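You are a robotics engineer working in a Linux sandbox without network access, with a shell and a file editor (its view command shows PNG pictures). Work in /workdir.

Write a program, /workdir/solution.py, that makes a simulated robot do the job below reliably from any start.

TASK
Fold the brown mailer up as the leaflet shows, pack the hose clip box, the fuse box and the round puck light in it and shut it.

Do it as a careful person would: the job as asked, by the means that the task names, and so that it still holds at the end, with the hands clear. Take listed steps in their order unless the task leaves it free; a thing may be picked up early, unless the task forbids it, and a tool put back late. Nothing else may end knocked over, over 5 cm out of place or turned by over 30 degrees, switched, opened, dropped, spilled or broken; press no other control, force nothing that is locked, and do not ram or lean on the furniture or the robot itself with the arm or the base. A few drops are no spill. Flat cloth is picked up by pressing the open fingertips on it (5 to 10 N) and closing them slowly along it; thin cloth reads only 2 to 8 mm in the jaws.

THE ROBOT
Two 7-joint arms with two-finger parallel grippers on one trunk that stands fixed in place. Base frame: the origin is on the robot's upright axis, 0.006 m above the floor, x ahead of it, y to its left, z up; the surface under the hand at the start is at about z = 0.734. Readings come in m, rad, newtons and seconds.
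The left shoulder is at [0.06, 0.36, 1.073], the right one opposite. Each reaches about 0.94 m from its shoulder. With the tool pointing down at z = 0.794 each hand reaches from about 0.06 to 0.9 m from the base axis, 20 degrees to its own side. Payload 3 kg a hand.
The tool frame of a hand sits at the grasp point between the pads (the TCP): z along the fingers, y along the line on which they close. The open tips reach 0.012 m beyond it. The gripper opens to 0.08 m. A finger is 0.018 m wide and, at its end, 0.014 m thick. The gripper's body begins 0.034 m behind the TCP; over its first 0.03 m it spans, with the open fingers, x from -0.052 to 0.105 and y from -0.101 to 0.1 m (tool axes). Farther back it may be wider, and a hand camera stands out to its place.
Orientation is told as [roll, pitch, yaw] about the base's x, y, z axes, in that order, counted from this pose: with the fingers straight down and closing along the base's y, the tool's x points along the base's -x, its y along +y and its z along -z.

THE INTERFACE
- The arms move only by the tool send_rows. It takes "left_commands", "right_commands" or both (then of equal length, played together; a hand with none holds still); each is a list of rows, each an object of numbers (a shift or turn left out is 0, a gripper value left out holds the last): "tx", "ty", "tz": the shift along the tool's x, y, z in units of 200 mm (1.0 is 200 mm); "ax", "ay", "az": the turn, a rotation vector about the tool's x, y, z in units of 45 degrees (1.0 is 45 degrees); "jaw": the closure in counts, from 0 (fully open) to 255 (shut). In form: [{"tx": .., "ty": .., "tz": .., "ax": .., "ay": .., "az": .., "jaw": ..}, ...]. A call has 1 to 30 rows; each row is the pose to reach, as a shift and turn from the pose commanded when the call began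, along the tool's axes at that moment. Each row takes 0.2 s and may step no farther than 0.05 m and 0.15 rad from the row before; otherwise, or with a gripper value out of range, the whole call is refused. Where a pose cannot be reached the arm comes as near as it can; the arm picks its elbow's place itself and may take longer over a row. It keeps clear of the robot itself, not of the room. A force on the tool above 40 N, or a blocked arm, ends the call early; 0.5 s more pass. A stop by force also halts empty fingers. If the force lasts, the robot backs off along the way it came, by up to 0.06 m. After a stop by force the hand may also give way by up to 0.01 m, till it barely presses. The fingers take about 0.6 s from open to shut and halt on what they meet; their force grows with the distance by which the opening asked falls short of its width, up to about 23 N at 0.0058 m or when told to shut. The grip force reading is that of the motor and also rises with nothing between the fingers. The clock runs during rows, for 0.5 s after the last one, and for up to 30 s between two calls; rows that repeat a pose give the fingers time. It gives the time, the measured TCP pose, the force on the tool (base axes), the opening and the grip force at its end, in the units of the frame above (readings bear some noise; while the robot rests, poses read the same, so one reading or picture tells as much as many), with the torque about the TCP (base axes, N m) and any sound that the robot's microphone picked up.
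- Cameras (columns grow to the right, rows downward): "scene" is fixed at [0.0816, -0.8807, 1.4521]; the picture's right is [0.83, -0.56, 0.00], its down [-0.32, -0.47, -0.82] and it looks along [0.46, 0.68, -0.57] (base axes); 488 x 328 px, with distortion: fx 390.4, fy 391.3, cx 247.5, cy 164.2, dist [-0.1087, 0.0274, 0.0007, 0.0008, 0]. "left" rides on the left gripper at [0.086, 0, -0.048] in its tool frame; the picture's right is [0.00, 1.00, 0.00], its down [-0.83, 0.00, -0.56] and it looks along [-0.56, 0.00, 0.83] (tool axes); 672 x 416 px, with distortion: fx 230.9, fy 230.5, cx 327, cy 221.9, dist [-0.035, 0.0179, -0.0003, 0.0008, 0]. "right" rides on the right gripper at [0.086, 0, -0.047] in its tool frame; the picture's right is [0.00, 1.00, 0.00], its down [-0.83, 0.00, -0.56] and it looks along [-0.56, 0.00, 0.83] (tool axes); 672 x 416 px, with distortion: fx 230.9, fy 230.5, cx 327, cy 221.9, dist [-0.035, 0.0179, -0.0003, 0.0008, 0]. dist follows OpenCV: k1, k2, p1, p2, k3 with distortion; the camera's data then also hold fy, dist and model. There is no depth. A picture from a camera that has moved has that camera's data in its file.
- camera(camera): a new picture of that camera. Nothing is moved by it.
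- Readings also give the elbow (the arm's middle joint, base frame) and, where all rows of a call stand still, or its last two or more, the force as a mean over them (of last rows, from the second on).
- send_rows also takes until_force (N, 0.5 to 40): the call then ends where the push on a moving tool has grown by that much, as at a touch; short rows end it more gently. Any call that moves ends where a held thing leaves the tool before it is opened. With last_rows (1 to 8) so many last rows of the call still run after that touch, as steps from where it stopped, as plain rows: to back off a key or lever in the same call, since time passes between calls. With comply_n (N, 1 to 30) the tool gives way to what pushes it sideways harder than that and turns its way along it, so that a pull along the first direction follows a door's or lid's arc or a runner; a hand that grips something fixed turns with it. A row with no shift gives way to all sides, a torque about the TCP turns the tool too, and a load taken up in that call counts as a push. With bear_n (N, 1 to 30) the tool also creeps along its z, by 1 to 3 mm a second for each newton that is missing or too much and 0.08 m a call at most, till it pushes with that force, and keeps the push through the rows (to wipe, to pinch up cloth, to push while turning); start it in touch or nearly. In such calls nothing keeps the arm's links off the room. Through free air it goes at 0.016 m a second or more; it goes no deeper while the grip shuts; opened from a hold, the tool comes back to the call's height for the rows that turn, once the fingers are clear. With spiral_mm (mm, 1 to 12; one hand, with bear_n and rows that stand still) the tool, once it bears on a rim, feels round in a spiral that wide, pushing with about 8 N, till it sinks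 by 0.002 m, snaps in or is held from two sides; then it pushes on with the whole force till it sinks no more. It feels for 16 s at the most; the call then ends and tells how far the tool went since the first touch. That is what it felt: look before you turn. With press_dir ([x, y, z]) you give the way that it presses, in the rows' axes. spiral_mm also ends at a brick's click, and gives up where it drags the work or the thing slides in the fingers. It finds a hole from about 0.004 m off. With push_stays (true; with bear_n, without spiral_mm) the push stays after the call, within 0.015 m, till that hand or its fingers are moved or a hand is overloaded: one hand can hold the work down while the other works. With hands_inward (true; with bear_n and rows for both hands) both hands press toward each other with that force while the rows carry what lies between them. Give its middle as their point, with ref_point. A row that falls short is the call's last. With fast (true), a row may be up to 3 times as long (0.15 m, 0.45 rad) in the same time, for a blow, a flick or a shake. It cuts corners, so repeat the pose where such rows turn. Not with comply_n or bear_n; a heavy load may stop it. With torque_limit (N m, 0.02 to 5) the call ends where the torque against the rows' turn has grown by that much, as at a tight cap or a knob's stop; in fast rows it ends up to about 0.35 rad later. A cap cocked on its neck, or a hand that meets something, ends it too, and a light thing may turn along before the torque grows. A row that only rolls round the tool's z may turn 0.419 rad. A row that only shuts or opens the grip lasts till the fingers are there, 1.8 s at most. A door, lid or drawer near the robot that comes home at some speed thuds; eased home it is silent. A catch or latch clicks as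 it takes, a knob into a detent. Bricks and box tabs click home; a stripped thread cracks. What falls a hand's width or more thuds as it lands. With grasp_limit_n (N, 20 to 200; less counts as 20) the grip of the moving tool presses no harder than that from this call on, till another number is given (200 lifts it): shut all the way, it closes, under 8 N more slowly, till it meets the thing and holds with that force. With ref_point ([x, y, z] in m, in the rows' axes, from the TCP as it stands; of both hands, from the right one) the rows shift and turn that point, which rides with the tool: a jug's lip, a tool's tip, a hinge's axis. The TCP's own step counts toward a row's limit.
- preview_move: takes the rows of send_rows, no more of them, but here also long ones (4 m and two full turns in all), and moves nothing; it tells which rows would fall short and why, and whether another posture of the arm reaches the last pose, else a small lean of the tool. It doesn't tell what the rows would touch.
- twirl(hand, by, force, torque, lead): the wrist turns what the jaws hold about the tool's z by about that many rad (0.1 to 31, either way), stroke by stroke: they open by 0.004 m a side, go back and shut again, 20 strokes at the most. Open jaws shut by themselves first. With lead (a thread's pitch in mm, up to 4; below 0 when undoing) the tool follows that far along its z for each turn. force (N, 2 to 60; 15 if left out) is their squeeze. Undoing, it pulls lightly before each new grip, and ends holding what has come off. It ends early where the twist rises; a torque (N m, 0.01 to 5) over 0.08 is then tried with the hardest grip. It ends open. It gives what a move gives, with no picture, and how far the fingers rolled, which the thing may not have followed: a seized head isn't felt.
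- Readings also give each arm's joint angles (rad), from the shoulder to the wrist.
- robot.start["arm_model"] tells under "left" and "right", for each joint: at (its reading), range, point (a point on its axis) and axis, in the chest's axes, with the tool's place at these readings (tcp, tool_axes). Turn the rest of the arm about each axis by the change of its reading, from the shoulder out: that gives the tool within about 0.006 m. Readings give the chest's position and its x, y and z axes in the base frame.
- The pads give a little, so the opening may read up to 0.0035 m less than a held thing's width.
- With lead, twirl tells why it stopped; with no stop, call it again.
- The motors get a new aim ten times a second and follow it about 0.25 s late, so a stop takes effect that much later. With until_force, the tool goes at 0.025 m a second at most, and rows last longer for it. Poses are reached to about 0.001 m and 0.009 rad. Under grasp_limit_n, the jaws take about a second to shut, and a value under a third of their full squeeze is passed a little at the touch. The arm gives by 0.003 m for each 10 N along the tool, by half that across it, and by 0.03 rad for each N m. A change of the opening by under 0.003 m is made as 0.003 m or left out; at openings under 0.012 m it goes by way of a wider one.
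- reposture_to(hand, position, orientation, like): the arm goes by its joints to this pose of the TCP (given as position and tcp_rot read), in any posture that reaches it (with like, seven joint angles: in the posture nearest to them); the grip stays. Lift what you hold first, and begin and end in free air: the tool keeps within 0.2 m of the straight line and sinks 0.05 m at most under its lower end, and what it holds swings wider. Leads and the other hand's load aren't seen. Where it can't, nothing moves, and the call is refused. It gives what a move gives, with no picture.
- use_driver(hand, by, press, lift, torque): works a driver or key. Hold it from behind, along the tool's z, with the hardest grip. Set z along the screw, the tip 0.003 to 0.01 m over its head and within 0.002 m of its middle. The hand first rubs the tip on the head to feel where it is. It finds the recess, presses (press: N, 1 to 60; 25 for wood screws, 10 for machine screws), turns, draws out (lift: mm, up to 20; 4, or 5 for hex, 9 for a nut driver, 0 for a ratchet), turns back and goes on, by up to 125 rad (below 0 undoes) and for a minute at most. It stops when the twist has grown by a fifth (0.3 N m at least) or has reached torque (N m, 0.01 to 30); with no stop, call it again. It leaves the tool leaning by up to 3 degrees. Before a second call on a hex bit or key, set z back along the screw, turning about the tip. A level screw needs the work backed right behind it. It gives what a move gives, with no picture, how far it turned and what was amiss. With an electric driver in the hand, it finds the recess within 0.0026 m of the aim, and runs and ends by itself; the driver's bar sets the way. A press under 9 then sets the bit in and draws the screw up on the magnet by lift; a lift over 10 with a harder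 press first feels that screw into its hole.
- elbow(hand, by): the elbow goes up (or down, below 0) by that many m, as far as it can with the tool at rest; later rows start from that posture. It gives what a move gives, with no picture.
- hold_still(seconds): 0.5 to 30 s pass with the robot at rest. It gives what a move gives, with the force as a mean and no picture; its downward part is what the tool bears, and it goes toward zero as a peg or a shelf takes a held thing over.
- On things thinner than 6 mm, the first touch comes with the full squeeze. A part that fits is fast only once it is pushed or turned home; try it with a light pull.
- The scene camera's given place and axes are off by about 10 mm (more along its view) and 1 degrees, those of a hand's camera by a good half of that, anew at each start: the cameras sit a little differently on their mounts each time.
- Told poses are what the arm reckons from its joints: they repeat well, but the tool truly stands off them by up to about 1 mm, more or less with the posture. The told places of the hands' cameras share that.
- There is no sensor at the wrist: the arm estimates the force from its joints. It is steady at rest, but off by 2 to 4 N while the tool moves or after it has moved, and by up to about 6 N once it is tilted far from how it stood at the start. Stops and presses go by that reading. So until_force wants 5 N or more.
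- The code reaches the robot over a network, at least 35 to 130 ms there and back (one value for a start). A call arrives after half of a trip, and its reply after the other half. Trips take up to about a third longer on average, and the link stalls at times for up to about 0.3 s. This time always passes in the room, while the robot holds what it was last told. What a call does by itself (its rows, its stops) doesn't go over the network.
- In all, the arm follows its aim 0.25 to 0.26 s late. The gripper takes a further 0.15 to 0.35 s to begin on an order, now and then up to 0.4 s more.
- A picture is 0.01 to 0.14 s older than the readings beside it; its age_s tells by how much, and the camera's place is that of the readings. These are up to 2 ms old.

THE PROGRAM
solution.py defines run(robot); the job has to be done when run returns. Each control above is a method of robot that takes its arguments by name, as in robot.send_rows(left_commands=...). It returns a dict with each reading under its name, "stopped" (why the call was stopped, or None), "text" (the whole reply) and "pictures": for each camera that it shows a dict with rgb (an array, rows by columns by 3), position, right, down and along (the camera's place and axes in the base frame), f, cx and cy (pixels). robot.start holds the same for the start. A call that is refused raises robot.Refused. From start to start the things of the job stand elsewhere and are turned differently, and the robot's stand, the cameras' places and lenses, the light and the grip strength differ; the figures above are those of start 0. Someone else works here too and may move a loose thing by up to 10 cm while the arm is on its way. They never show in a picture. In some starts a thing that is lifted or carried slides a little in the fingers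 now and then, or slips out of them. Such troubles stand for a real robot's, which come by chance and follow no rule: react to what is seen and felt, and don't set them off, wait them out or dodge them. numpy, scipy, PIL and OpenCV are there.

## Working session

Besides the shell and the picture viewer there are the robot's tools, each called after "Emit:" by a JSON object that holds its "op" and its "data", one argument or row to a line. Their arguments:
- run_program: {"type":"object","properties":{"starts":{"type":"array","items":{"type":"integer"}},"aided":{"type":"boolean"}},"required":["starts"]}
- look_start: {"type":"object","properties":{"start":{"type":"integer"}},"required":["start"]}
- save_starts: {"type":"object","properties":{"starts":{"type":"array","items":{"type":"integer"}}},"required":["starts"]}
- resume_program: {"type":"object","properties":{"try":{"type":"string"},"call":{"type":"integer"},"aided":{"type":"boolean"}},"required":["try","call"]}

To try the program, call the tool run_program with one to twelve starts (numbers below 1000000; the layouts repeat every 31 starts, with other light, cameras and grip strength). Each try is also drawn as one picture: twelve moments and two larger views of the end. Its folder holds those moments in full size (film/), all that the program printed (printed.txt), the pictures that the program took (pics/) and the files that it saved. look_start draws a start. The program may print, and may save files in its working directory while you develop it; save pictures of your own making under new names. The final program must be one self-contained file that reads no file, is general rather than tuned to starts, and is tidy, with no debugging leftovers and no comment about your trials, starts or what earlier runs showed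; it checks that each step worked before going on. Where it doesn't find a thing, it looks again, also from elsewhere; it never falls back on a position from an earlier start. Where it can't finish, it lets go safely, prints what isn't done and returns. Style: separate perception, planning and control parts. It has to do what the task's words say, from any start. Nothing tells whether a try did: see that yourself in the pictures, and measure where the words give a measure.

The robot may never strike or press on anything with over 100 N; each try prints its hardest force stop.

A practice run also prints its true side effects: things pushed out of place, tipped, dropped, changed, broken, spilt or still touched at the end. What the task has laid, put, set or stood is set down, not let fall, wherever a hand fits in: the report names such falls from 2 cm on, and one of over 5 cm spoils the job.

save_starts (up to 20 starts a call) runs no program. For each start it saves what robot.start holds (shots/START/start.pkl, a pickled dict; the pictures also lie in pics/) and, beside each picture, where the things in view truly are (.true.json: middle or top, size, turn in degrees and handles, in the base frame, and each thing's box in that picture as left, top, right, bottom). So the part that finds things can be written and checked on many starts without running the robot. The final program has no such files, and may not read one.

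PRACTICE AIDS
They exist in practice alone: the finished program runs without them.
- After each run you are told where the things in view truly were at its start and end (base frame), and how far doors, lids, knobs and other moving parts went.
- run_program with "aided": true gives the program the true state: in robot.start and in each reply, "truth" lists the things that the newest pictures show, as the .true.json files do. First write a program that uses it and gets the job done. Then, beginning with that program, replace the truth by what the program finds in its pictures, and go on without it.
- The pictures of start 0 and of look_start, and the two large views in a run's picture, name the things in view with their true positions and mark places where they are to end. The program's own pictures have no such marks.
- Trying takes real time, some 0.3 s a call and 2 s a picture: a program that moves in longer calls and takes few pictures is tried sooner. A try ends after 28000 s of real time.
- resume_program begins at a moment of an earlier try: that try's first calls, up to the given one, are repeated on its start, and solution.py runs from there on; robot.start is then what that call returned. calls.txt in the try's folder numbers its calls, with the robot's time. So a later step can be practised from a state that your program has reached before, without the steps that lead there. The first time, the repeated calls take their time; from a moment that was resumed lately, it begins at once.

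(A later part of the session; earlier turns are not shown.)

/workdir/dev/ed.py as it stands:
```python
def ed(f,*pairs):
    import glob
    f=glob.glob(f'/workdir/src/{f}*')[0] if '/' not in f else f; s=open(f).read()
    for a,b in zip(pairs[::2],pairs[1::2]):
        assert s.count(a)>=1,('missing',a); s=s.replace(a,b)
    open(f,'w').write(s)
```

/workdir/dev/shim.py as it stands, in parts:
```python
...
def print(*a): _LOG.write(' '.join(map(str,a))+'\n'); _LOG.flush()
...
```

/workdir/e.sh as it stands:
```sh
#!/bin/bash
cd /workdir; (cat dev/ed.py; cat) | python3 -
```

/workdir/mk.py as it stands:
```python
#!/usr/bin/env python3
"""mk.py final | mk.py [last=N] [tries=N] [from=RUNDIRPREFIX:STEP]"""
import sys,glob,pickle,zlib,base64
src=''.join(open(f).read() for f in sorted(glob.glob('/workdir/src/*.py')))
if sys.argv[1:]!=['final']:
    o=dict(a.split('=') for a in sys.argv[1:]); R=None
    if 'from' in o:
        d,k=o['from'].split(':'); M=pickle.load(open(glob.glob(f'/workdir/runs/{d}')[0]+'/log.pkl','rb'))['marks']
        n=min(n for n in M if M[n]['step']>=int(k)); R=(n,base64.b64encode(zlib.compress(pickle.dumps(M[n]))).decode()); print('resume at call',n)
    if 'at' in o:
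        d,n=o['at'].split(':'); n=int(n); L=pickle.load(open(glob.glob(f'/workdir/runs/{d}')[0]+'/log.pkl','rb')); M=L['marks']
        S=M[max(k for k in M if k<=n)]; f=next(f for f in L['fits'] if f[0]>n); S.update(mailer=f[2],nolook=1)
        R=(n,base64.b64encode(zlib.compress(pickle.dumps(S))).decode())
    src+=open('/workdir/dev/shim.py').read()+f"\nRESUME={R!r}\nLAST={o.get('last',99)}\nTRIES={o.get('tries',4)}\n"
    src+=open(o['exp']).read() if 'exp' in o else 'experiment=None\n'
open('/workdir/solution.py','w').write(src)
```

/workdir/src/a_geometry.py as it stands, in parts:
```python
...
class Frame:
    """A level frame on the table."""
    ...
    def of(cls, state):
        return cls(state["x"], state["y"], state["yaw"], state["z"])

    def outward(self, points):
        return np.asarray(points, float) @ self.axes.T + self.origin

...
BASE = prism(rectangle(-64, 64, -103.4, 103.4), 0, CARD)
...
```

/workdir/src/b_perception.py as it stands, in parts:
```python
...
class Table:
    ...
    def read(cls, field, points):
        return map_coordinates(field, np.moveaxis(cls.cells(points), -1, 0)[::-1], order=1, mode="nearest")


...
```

```bash
cd /workdir && sed '/^class Table/,/^class Scene/{/^class Scene/!d}' src/b_perception.py
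```

```text
# ======================================================================================================
# Perception: outlines of known shapes, fitted to the colours in the hand cameras' pictures
# ======================================================================================================


class Camera:
    """What is learnt of a hand's camera: how it sits on its mount (3 shifts, 3 turns), and its colour cast."""

    def __init__(self, hand):
        self.hand, self.mount, self.cast = hand, np.zeros(6), None

    def balance(self, rgb, fingers):
        """Free a picture of the cast that the white fingers showed in the first one."""
        if self.cast is None:
            pixels = rgb[cv2.erode(fingers, np.ones((9, 9))) > 0]
            white = np.median(pixels[pixels[:, 1] >= np.percentile(pixels[:, 1], 70)], axis=0)
            self.cast = white / white[1]
        return rgb / self.cast


class View:
    """One picture of a hand camera, freed of distortion and sorted by colour."""

    def __init__(self, camera, picture, fingers):
        self.hand, self.mount, self.shape = camera.hand, camera.mount, picture["rgb"].shape[:2]
        self.place = 1000 * vec(*picture["position"])
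        self.axes = np.array([picture["right"], picture["down"], picture["along"]], float).T
        self.focal, self.middle = vec(picture["f"], picture.get("fy", picture["f"])), vec(picture["cx"], picture["cy"])
        lens = np.vstack([np.c_[np.diag(self.focal), self.middle], (0, 0, 1)])
        fingers = self.render(fingers)
        rgb = camera.balance(cv2.undistort(np.float32(picture["rgb"]), lens, vec(*picture.get("dist", [0] * 4))), fingers)
        red, green, blue = cv2.split(cv2.GaussianBlur(rgb, (0, 0), 0.8) + 8)
        r, b = np.log(red / green), np.log(blue / green)
        clear = (green > 14) & (cv2.dilate(fingers, np.ones((5, 5))) == 0)
        table = clear & (r < -0.06) & (b > -0.22) & (b < 0.16) & (b < -r * 0.6)
        teal = table & (r < -0.16)
        top = self._table_top(teal)
        card = clear & (r > 0.07) & (r < 0.52) & (b < -0.17)
        bright = green > 1.3 * cv2.blur(green, (151, 151))
        self.masks = {"table": table, "teal": teal, "card": card & top, "clear": clear,
                      "red": top & clear & (r > 0.65) & (b > -0.45),
                      "blue": top & clear & (b > 0.27) & (r < -0.3),
                      "white": top & clear & bright & (abs(r - 0.02) < 0.12) & (abs(b + 0.03) < 0.16)}
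        self.rgb = cv2.GaussianBlur(rgb, (0, 0), 0.6)
        self.vote = np.float32(card & top) - table

    @staticmethod
    def _table_top(teal):
        _, labels, stats, _ = cv2.connectedComponentsWithStats(cv2.erode(np.uint8(teal), np.ones((3, 3))))
        large = stats[:, cv2.CC_STAT_AREA] > 400
        large[0] = False
        top = np.zeros(teal.shape, np.uint8)
        if large.any():
            cv2.fillConvexPoly(top, cv2.convexHull(cv2.findNonZero(np.uint8(large[labels]))), 1)
        return top > 0

    def pose(self, mount=None):
        """The camera's place and axes, corrected for how it sits on its mount."""
        mount = self.mount if mount is None else mount
        return self.place + self.axes @ mount[:3], self.axes @ cv2.Rodrigues(np.radians(mount[3:]))[0]

    def project(self, points, mount=None):
        """Pixels and depths of points in the base frame."""
        place, axes = self.pose(mount)
        local = (points - place) @ axes
        return self.middle + self.focal * local[..., :2] / np.maximum(local[..., 2:], 5), local[..., 2]

    def on_level(self, pixels, z):
        """Where the pixels' rays meet the level z."""
        place, axes = self.pose()
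        rays = np.c_[(pixels - self.middle) / self.focal, np.ones(len(pixels))] @ axes.T
        return place + rays * (z - place[2]) / np.minimum(rays[:, 2:], -1e-3)

    def render(self, solids):
        mask = np.zeros(self.shape, np.uint8)
        pixels = np.int32(8 * self.project(np.vstack(solids))[0])
        for part in np.split(pixels, np.cumsum([len(s) for s in solids])[:-1]):
            cv2.fillConvexPoly(mask, cv2.convexHull(part), 1, shift=3)
        return mask

    def shows(self, colour, solids):
        """Whether a good part of where the solids would be has that colour."""
        place = self.masks[colour][(self.render(solids) > 0) & self.masks["clear"]]
        return place.sum() > 0.4 * len(place)

    def edge_images(self, colour):
        """What lies inside an outline of that colour, what lies outside, and what falls across it."""
        inside = np.float32(self.masks[colour])
        outside = np.float32(self.masks["table"] if colour == "card" else self.masks["clear"] & ~self.masks[colour])
        if colour == "white":
            return inside, outside, cv2.GaussianBlur(inside, (0, 0), 1)
        return inside, outside, self.rgb @ np.float32({"card": (1, 0, -1), "red": (1, -1, 0), "blue": (0, -1, 1)}[colour])


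def sample(image, pixels):
    return cv2.remap(image, np.float32(pixels[..., 0]), np.float32(pixels[..., 1]), cv2.INTER_LINEAR)


def outline_samples(view, solids):
    """Points on the solids' common outline: as weights of their corners, and with outward normals."""
    corners = np.vstack(solids)
    pixels, depths = view.project(corners)
    weights, normals, hulls, first = [], [], [], 0
    for solid in solids:
        ring = first + cv2.convexHull(np.float32(pixels[first:first + len(solid)]), returnPoints=False).ravel()
        first += len(solid)
        runs = pixels[np.roll(ring, -1)] - pixels[ring]
        lengths = np.linalg.norm(runs, axis=1) + 1e-9
        outward = np.c_[runs[:, 1], -runs[:, 0]] / lengths[:, None]
        hulls.append((outward, (outward * pixels[ring]).sum(1)))
        for a, b, length, normal in zip(ring, np.roll(ring, -1), lengths, outward):
            count = min(round(length / 6), 30) if min(depths[a], depths[b]) > 20 else 0
            block = np.zeros((count, len(corners)))
            block[:, a] = (np.arange(count) + 0.5) / max(count, 1)
            block[:, b] = 1 - block[:, a]
            weights.append(block)
            normals.append(np.tile(normal, (count, 1)))
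    weights, normals = np.vstack(weights), np.vstack(normals)
    spots = view.project(weights @ corners)[0]
    keep = ((spots > 4) & (spots < vec(*view.vote.shape[::-1]) - 5)).all(1)
    for (outward, offsets), reach in itertools.product(hulls, (0.5, 4)):
        keep &= ((spots + reach * normals) @ outward.T - offsets).max(1) > 0
    return weights[keep], spots[keep], normals[keep]


def find_edges(images, spots, normals, reach):
    """How far along each normal the nearest edge lies (nan: none), and whether the spot is in plain sight."""
    steps = np.arange(-reach - 3, reach + 3.1, 0.5)
    inside, outside, level = (sample(i, spots[:, None] + steps[:, None] * normals[:, None]) for i in images)
    slope = level[:, 4:-6] - level[:, 6:-4]
    before, peak, after = slope[:, :-2], slope[:, 1:-1], slope[:, 2:]
    edge = (peak >= before) & (peak > after) & (inside[:, :-12] > 0.5) & (outside[:, 12:] > 0.5)
    edge &= peak > 0.15 * (level[:, :-12] - level[:, 12:])
    places = steps[6:-6] + 0.25 * (after - before) / np.maximum(2 * peak - before - after, 1e-6)
    nearest = np.where(edge, abs(places), np.inf).argmin(1)
    found = np.where(edge.any(1), places[np.arange(len(spots)), nearest], np.nan)
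    known = (inside + outside)[:, len(steps) // 2 + np.array([-6, 6])] > 0.5
    return found, known.all(1)


Fit = namedtuple("Fit", "state matched share")  # share: of the outline in sight, the part that lies on an edge


def fit_outline(solids, guess, slack, views, colour="card", calibrate=False, prior=None):
    """Fit the values named in slack (each with its expected spread), and if asked the cameras' mounts."""
    names, prior = list(slack), prior or guess
    images = [view.edge_images(colour) for view in views]
    extra = [0.0] * (12 if calibrate else 0)
    values, expected = vec(*(guess[n] for n in names), *extra), vec(*(prior[n] for n in names), *extra)
    spread = vec(*slack.values(), *([6, 6, 8, 0.7, 0.7, 0.7] * 2)[:len(extra)])

    def unpack(v):
        return {**guess, **dict(zip(names, v))}, dict(zip(HANDS, v[len(names):].reshape(-1, 6)))

    def across(v, edges):
        state, mounts = unpack(v)
        corners = np.vstack(solids(state))
        return np.concatenate([(view.project(w @ corners, mounts.get(view.hand))[0] * n).sum(1) for view, w, n in edges])

    for reach in (16, 12, 8, 5, 3, 3):
        state, mounts = unpack(values)
        edges, targets, in_sight = [], [], 0
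        for view, image in zip(views, images):
            view.mount[:] = mounts.get(view.hand, view.mount)
            weights, spots, normals = outline_samples(view, solids(state))
            if len(spots):
                found, known = find_edges(image, spots, normals, reach)
                hit = ~np.isnan(found)
                edges.append((view, weights[hit], normals[hit]))
                targets.append(((spots * normals).sum(1) + found)[hit])
                in_sight += (known | hit).sum()
        if sum(map(len, targets)) < 6:
            return Fit(guess, 0, 0.0)
        targets = np.concatenate(targets)
        error = targets - across(values, edges)
        slopes = np.array([(across(values + 0.01 * d, edges) - targets + error) / 0.01 for d in np.eye(len(values))]).T
        slopes[abs(slopes) < 0.05] = 0  # an edge next to a crease tells nothing of its angle
        step = np.zeros(len(values))
        for _ in range(4):
            trust = 1 / (1 + ((error - slopes @ step) / (reach / 4)) ** 2)
            normal = slopes.T * trust @ slopes + np.diag(spread ** -2)
            step = np.linalg.solve(normal, slopes.T * trust @ error + (expected - values) / spread ** 2)
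        values = values + step
    matched = int((abs(error - slopes @ step) < 1.5).sum())
    return Fit(unpack(values)[0], matched, matched / in_sight)


def cover(state, views):
    """How many more pixels of card than of table the mailer's model covers."""
    solids = mailer_solids(state)
    return sum(view.vote[view.render(solids) > 0].sum() for view in views)


def climb(guess, slack, views):
    """Move the values named in slack till the cover is best."""
    def score(state):
        return cover(state, views) - 60 * sum(abs(state[name] - guess[name]) / slack[name] for name in slack)

    state, best = guess, score(guess)
    for scale in (1, 0.5, 0.2, 0.08):
        better = True
        while better:
            better = False
            for name, way in itertools.product(slack, (1, -1)):
                trial = {**state, name: state[name] + way * scale * slack[name]}
                value = -np.inf if name in PANELS and trial[name] < min(guess[name], 0) - 5 else score(trial)
                if value > best:
                    state, best, better = trial, value, True
    return best, state


class Scene:
    """What has been seen of the cameras, the mailer and the table."""

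    def __init__(self):
        self.cameras = {hand: Camera(hand) for hand in HANDS}
        self.mailer = self.table = None
        self.latched = set()  # the sides whose tabs were heard to click

    def find_blank(self, views):
        """Search the middle of the table for the flat blank, at any turn."""
        flat = {**dict.fromkeys(PANELS, 0.0), "z": TABLE_HEIGHT}
        seeds = [{**flat, "x": 550 - 75 * heading(yaw)[0], "y": y - 75 * heading(yaw)[1], "yaw": yaw}
                 for yaw in range(0, 360, 45) for y in (-100, 100)]
        rough = max((climb(seed, {"x": 50, "y": 50, "yaw": 20}, views[:2]) for seed in seeds), key=lambda c: c[0])[1]
        return self.calibrate(views, rough, 20)

    def calibrate(self, views, blank, height_spread):
        """Fit the flat blank and both cameras' mounts to all views; true if every view agrees."""
        slack = {"x": 20, "y": 20, "yaw": 5}
        fit = fit_outline(mailer_solids, blank, {**slack, "z": height_spread}, views, calibrate=True)
        singles = [fit_outline(mailer_solids, fit.state, slack, [view]).state for view in views]
        if fit.share < 0.7 or fit.matched < 50 * len(views) or any(apart(fit.state, s) > 5 for s in singles):
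            for camera in self.cameras.values():
                camera.mount[:] = 0
            return False
        self.mailer = fit.state
        return True

    def play(self, crease):
        """By how much a crease may have moved unseen: hardly, if its panel lies flat or is latched."""
        panel, raised = crease, False
        while panel != "base":
            panel, raised = PANELS[panel][0], raised or self.mailer[panel] > 5
        side = crease.split()[0]
        held = crease in ("front wall", "back wall") and self.latched or side in self.latched and "wing" not in crease
        return 1.5 if held else 8 if raised else 0.5

    def locate_mailer(self, views, hoped=None, likely=False):
        """Find the mailer again; hoped names creases that were worked on, with the angles aimed at."""
        hoped = hoped or {}
        slack = {"x": 20, "y": 20, "yaw": 5, **{name: self.play(name) for name in PANELS}, **dict.fromkeys(hoped, 20)}
        steps = {"x": 40, "y": 40, "yaw": 12, **dict.fromkeys(hoped, 25)}
        shapes = [{**self.mailer, **hoped}, self.mailer][:2 if hoped else 1]
        for turns in ([0], [-60, -30, 30, 60]):
            seeds = [{**shape, "yaw": shape["yaw"] + extra} for shape in shapes for extra in turns]
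            (_, rough), seed = max(((climb(seed, steps, views), seed) for seed in seeds), key=lambda c: c[0][0])
            prior = {**seed, **{name: rough[name] for name in ("x", "y", "yaw")}}
            fit = fit_outline(mailer_solids, rough, slack, views, prior=prior)
            if fit.share > 0.6 and fit.matched > 30:
                self.mailer = self.weigh_creases(fit.state, hoped, views, 100 if likely else -100)
                return True
        return False

    def weigh_creases(self, state, hoped, views, favour):
        """Where card hides card, the outline leaves an angle open: the likelier one stands unless the views deny it."""
        for crease, aim in hoped.items():
            for angle, margin in ((self.mailer[crease], favour), (aim, -favour)):
                trial = {**state, crease: angle}
                if abs(angle - state[crease]) > 15 and cover(trial, views) > cover(state, views) + margin:
                    state = trial
        return state

    def locate_thing(self, thing, views, level=0):
        """The state of a thing that lies this far above the table, or None."""
        z, fits = self.mailer["z"] + level, []
        slack = {"x": 10, "y": 10, "yaw": 15, "oversize": 1 if thing.round else 0.1}
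        for view in views:
            mask = cv2.morphologyEx(np.uint8(view.masks[thing.colour]), cv2.MORPH_OPEN, np.ones((3, 3)))
            for blob in cv2.findContours(mask, cv2.RETR_EXTERNAL, cv2.CHAIN_APPROX_SIMPLE)[0]:
                ground = view.on_level(cv2.convexHull(blob)[:, 0], z + 0.7 * thing.height)
                (x, y), sides, yaw = cv2.minAreaRect(np.float32(ground[:, :2]))
                place = vec(x, y)[None]
                if (min(sides) < 0.6 * thing.width or not 0.6 * thing.length < max(sides) < 1.7 * thing.length
                        or Table.read(self.table.inside, place) < -10 or Table.read(self.table.room, place) < 5):
                    continue
                for extra in [0] if thing.round else [0, 45, 90, 135]:
                    guess = {"x": x, "y": y, "z": z, "yaw": yaw + extra, "oversize": 0}
                    showing = [other for other in views if other is view or other.shows(thing.colour, thing.solids(guess))]
                    fits.append(fit_outline(thing.solids, guess, slack, showing, thing.colour))
        best = max(fits, key=lambda fit: fit.matched * fit.share, default=None)
        return best.state if best and best.share > 0.5 else None


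def seat_in_hand(thing, view, pose):
    """How a held box sits: shifted away from the camera, slid down, and tilted; None if it isn't seen."""
    def solids(seat):
        corners = (thing.body() - (0, 0, GRIP_HEIGHT)) @ turn(1, seat["tilt"]).T + (seat["shift"], 0, -TIP - seat["drop"])
        return [corners @ (pose.axes @ CARRY.T @ FINGERS_DOWN).T + pose.place]
    slack = {"shift": 10, "drop": 2, "tilt": 8}
    fits = [fit_outline(solids, {"shift": shift, "drop": 0, "tilt": 0}, slack, [view], thing.colour) for shift in (0, -8, 8)]
    best = max(fits, key=lambda fit: fit.matched)
    return best.state if best.share > 0.4 else None


TABLE_HEIGHT = 740  # only where the search for the true height begins


def apart(one, other):
    """How far two places of the mailer differ, at most, over its base."""
    return np.linalg.norm(Frame.of(one).outward(BASE) - Frame.of(other).outward(BASE), axis=1).max()
```

```bash
cd /workdir && ./e.sh <<'E'
ed('b','''TABLE_HEIGHT = 740  # only where the search for the true height begins


def apart(one, other):
    """How far two places of the mailer differ, at most, over its base."""
    return np.linalg.norm(Frame.of(one).outward(BASE) - Frame.of(other).outward(BASE), axis=1).max()


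''','')
ed('a','''CARD = 3
''','''CARD = 3  # the card's thickness
TABLE_HEIGHT = 740  # only where the search for the true height begins
''','''class Thing(''','''def apart(one, other):
    """How far two places of the mailer differ, at most, over its base."""
    return np.linalg.norm(Frame.of(one).outward(BASE) - Frame.of(other).outward(BASE), axis=1).max()


class Thing(''')
E
cat > dev/tidy.py <<'E'
import re,ast,glob,collections
s=''.join(open(f).read() for f in sorted(glob.glob('/workdir/src/*.py')))
for i,l in enumerate(s.split('\n'),1):
    if len(l)>130 or l!=l.rstrip(): print('LONG',i,len(l),l[:80])
t=ast.parse(s); words=collections.Counter(re.findall(r'\w+',s))
for n in ast.walk(t):
    for name in ([n.name] if isinstance(n,(ast.FunctionDef,ast.ClassDef)) else [n.id] if isinstance(n,ast.Name) and isinstance(n.ctx,ast.Store) else []):
        if words[name]<2: print('UNUSED',name)
    if isinstance(n,ast.FunctionDef):
        used={x.id for x in ast.walk(n) if isinstance(x,ast.Name) and isinstance(x.ctx,ast.Load)}
        for a in [a.arg for a in n.args.args]+[x.id for x in ast.walk(n) if isinstance(x,ast.Name) and isinstance(x.ctx,ast.Store)]:
            if a not in used and a not in('self','cls','_'): print('UNUSED LOCAL',n.name,a)
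print(len(s.split('\n')),'lines', re.findall(r'open\(|pickle|truth',s))
E
python3 dev/tidy.py
./mk.py tries=4
```

```text
UNUSED run
1710 lines []
```

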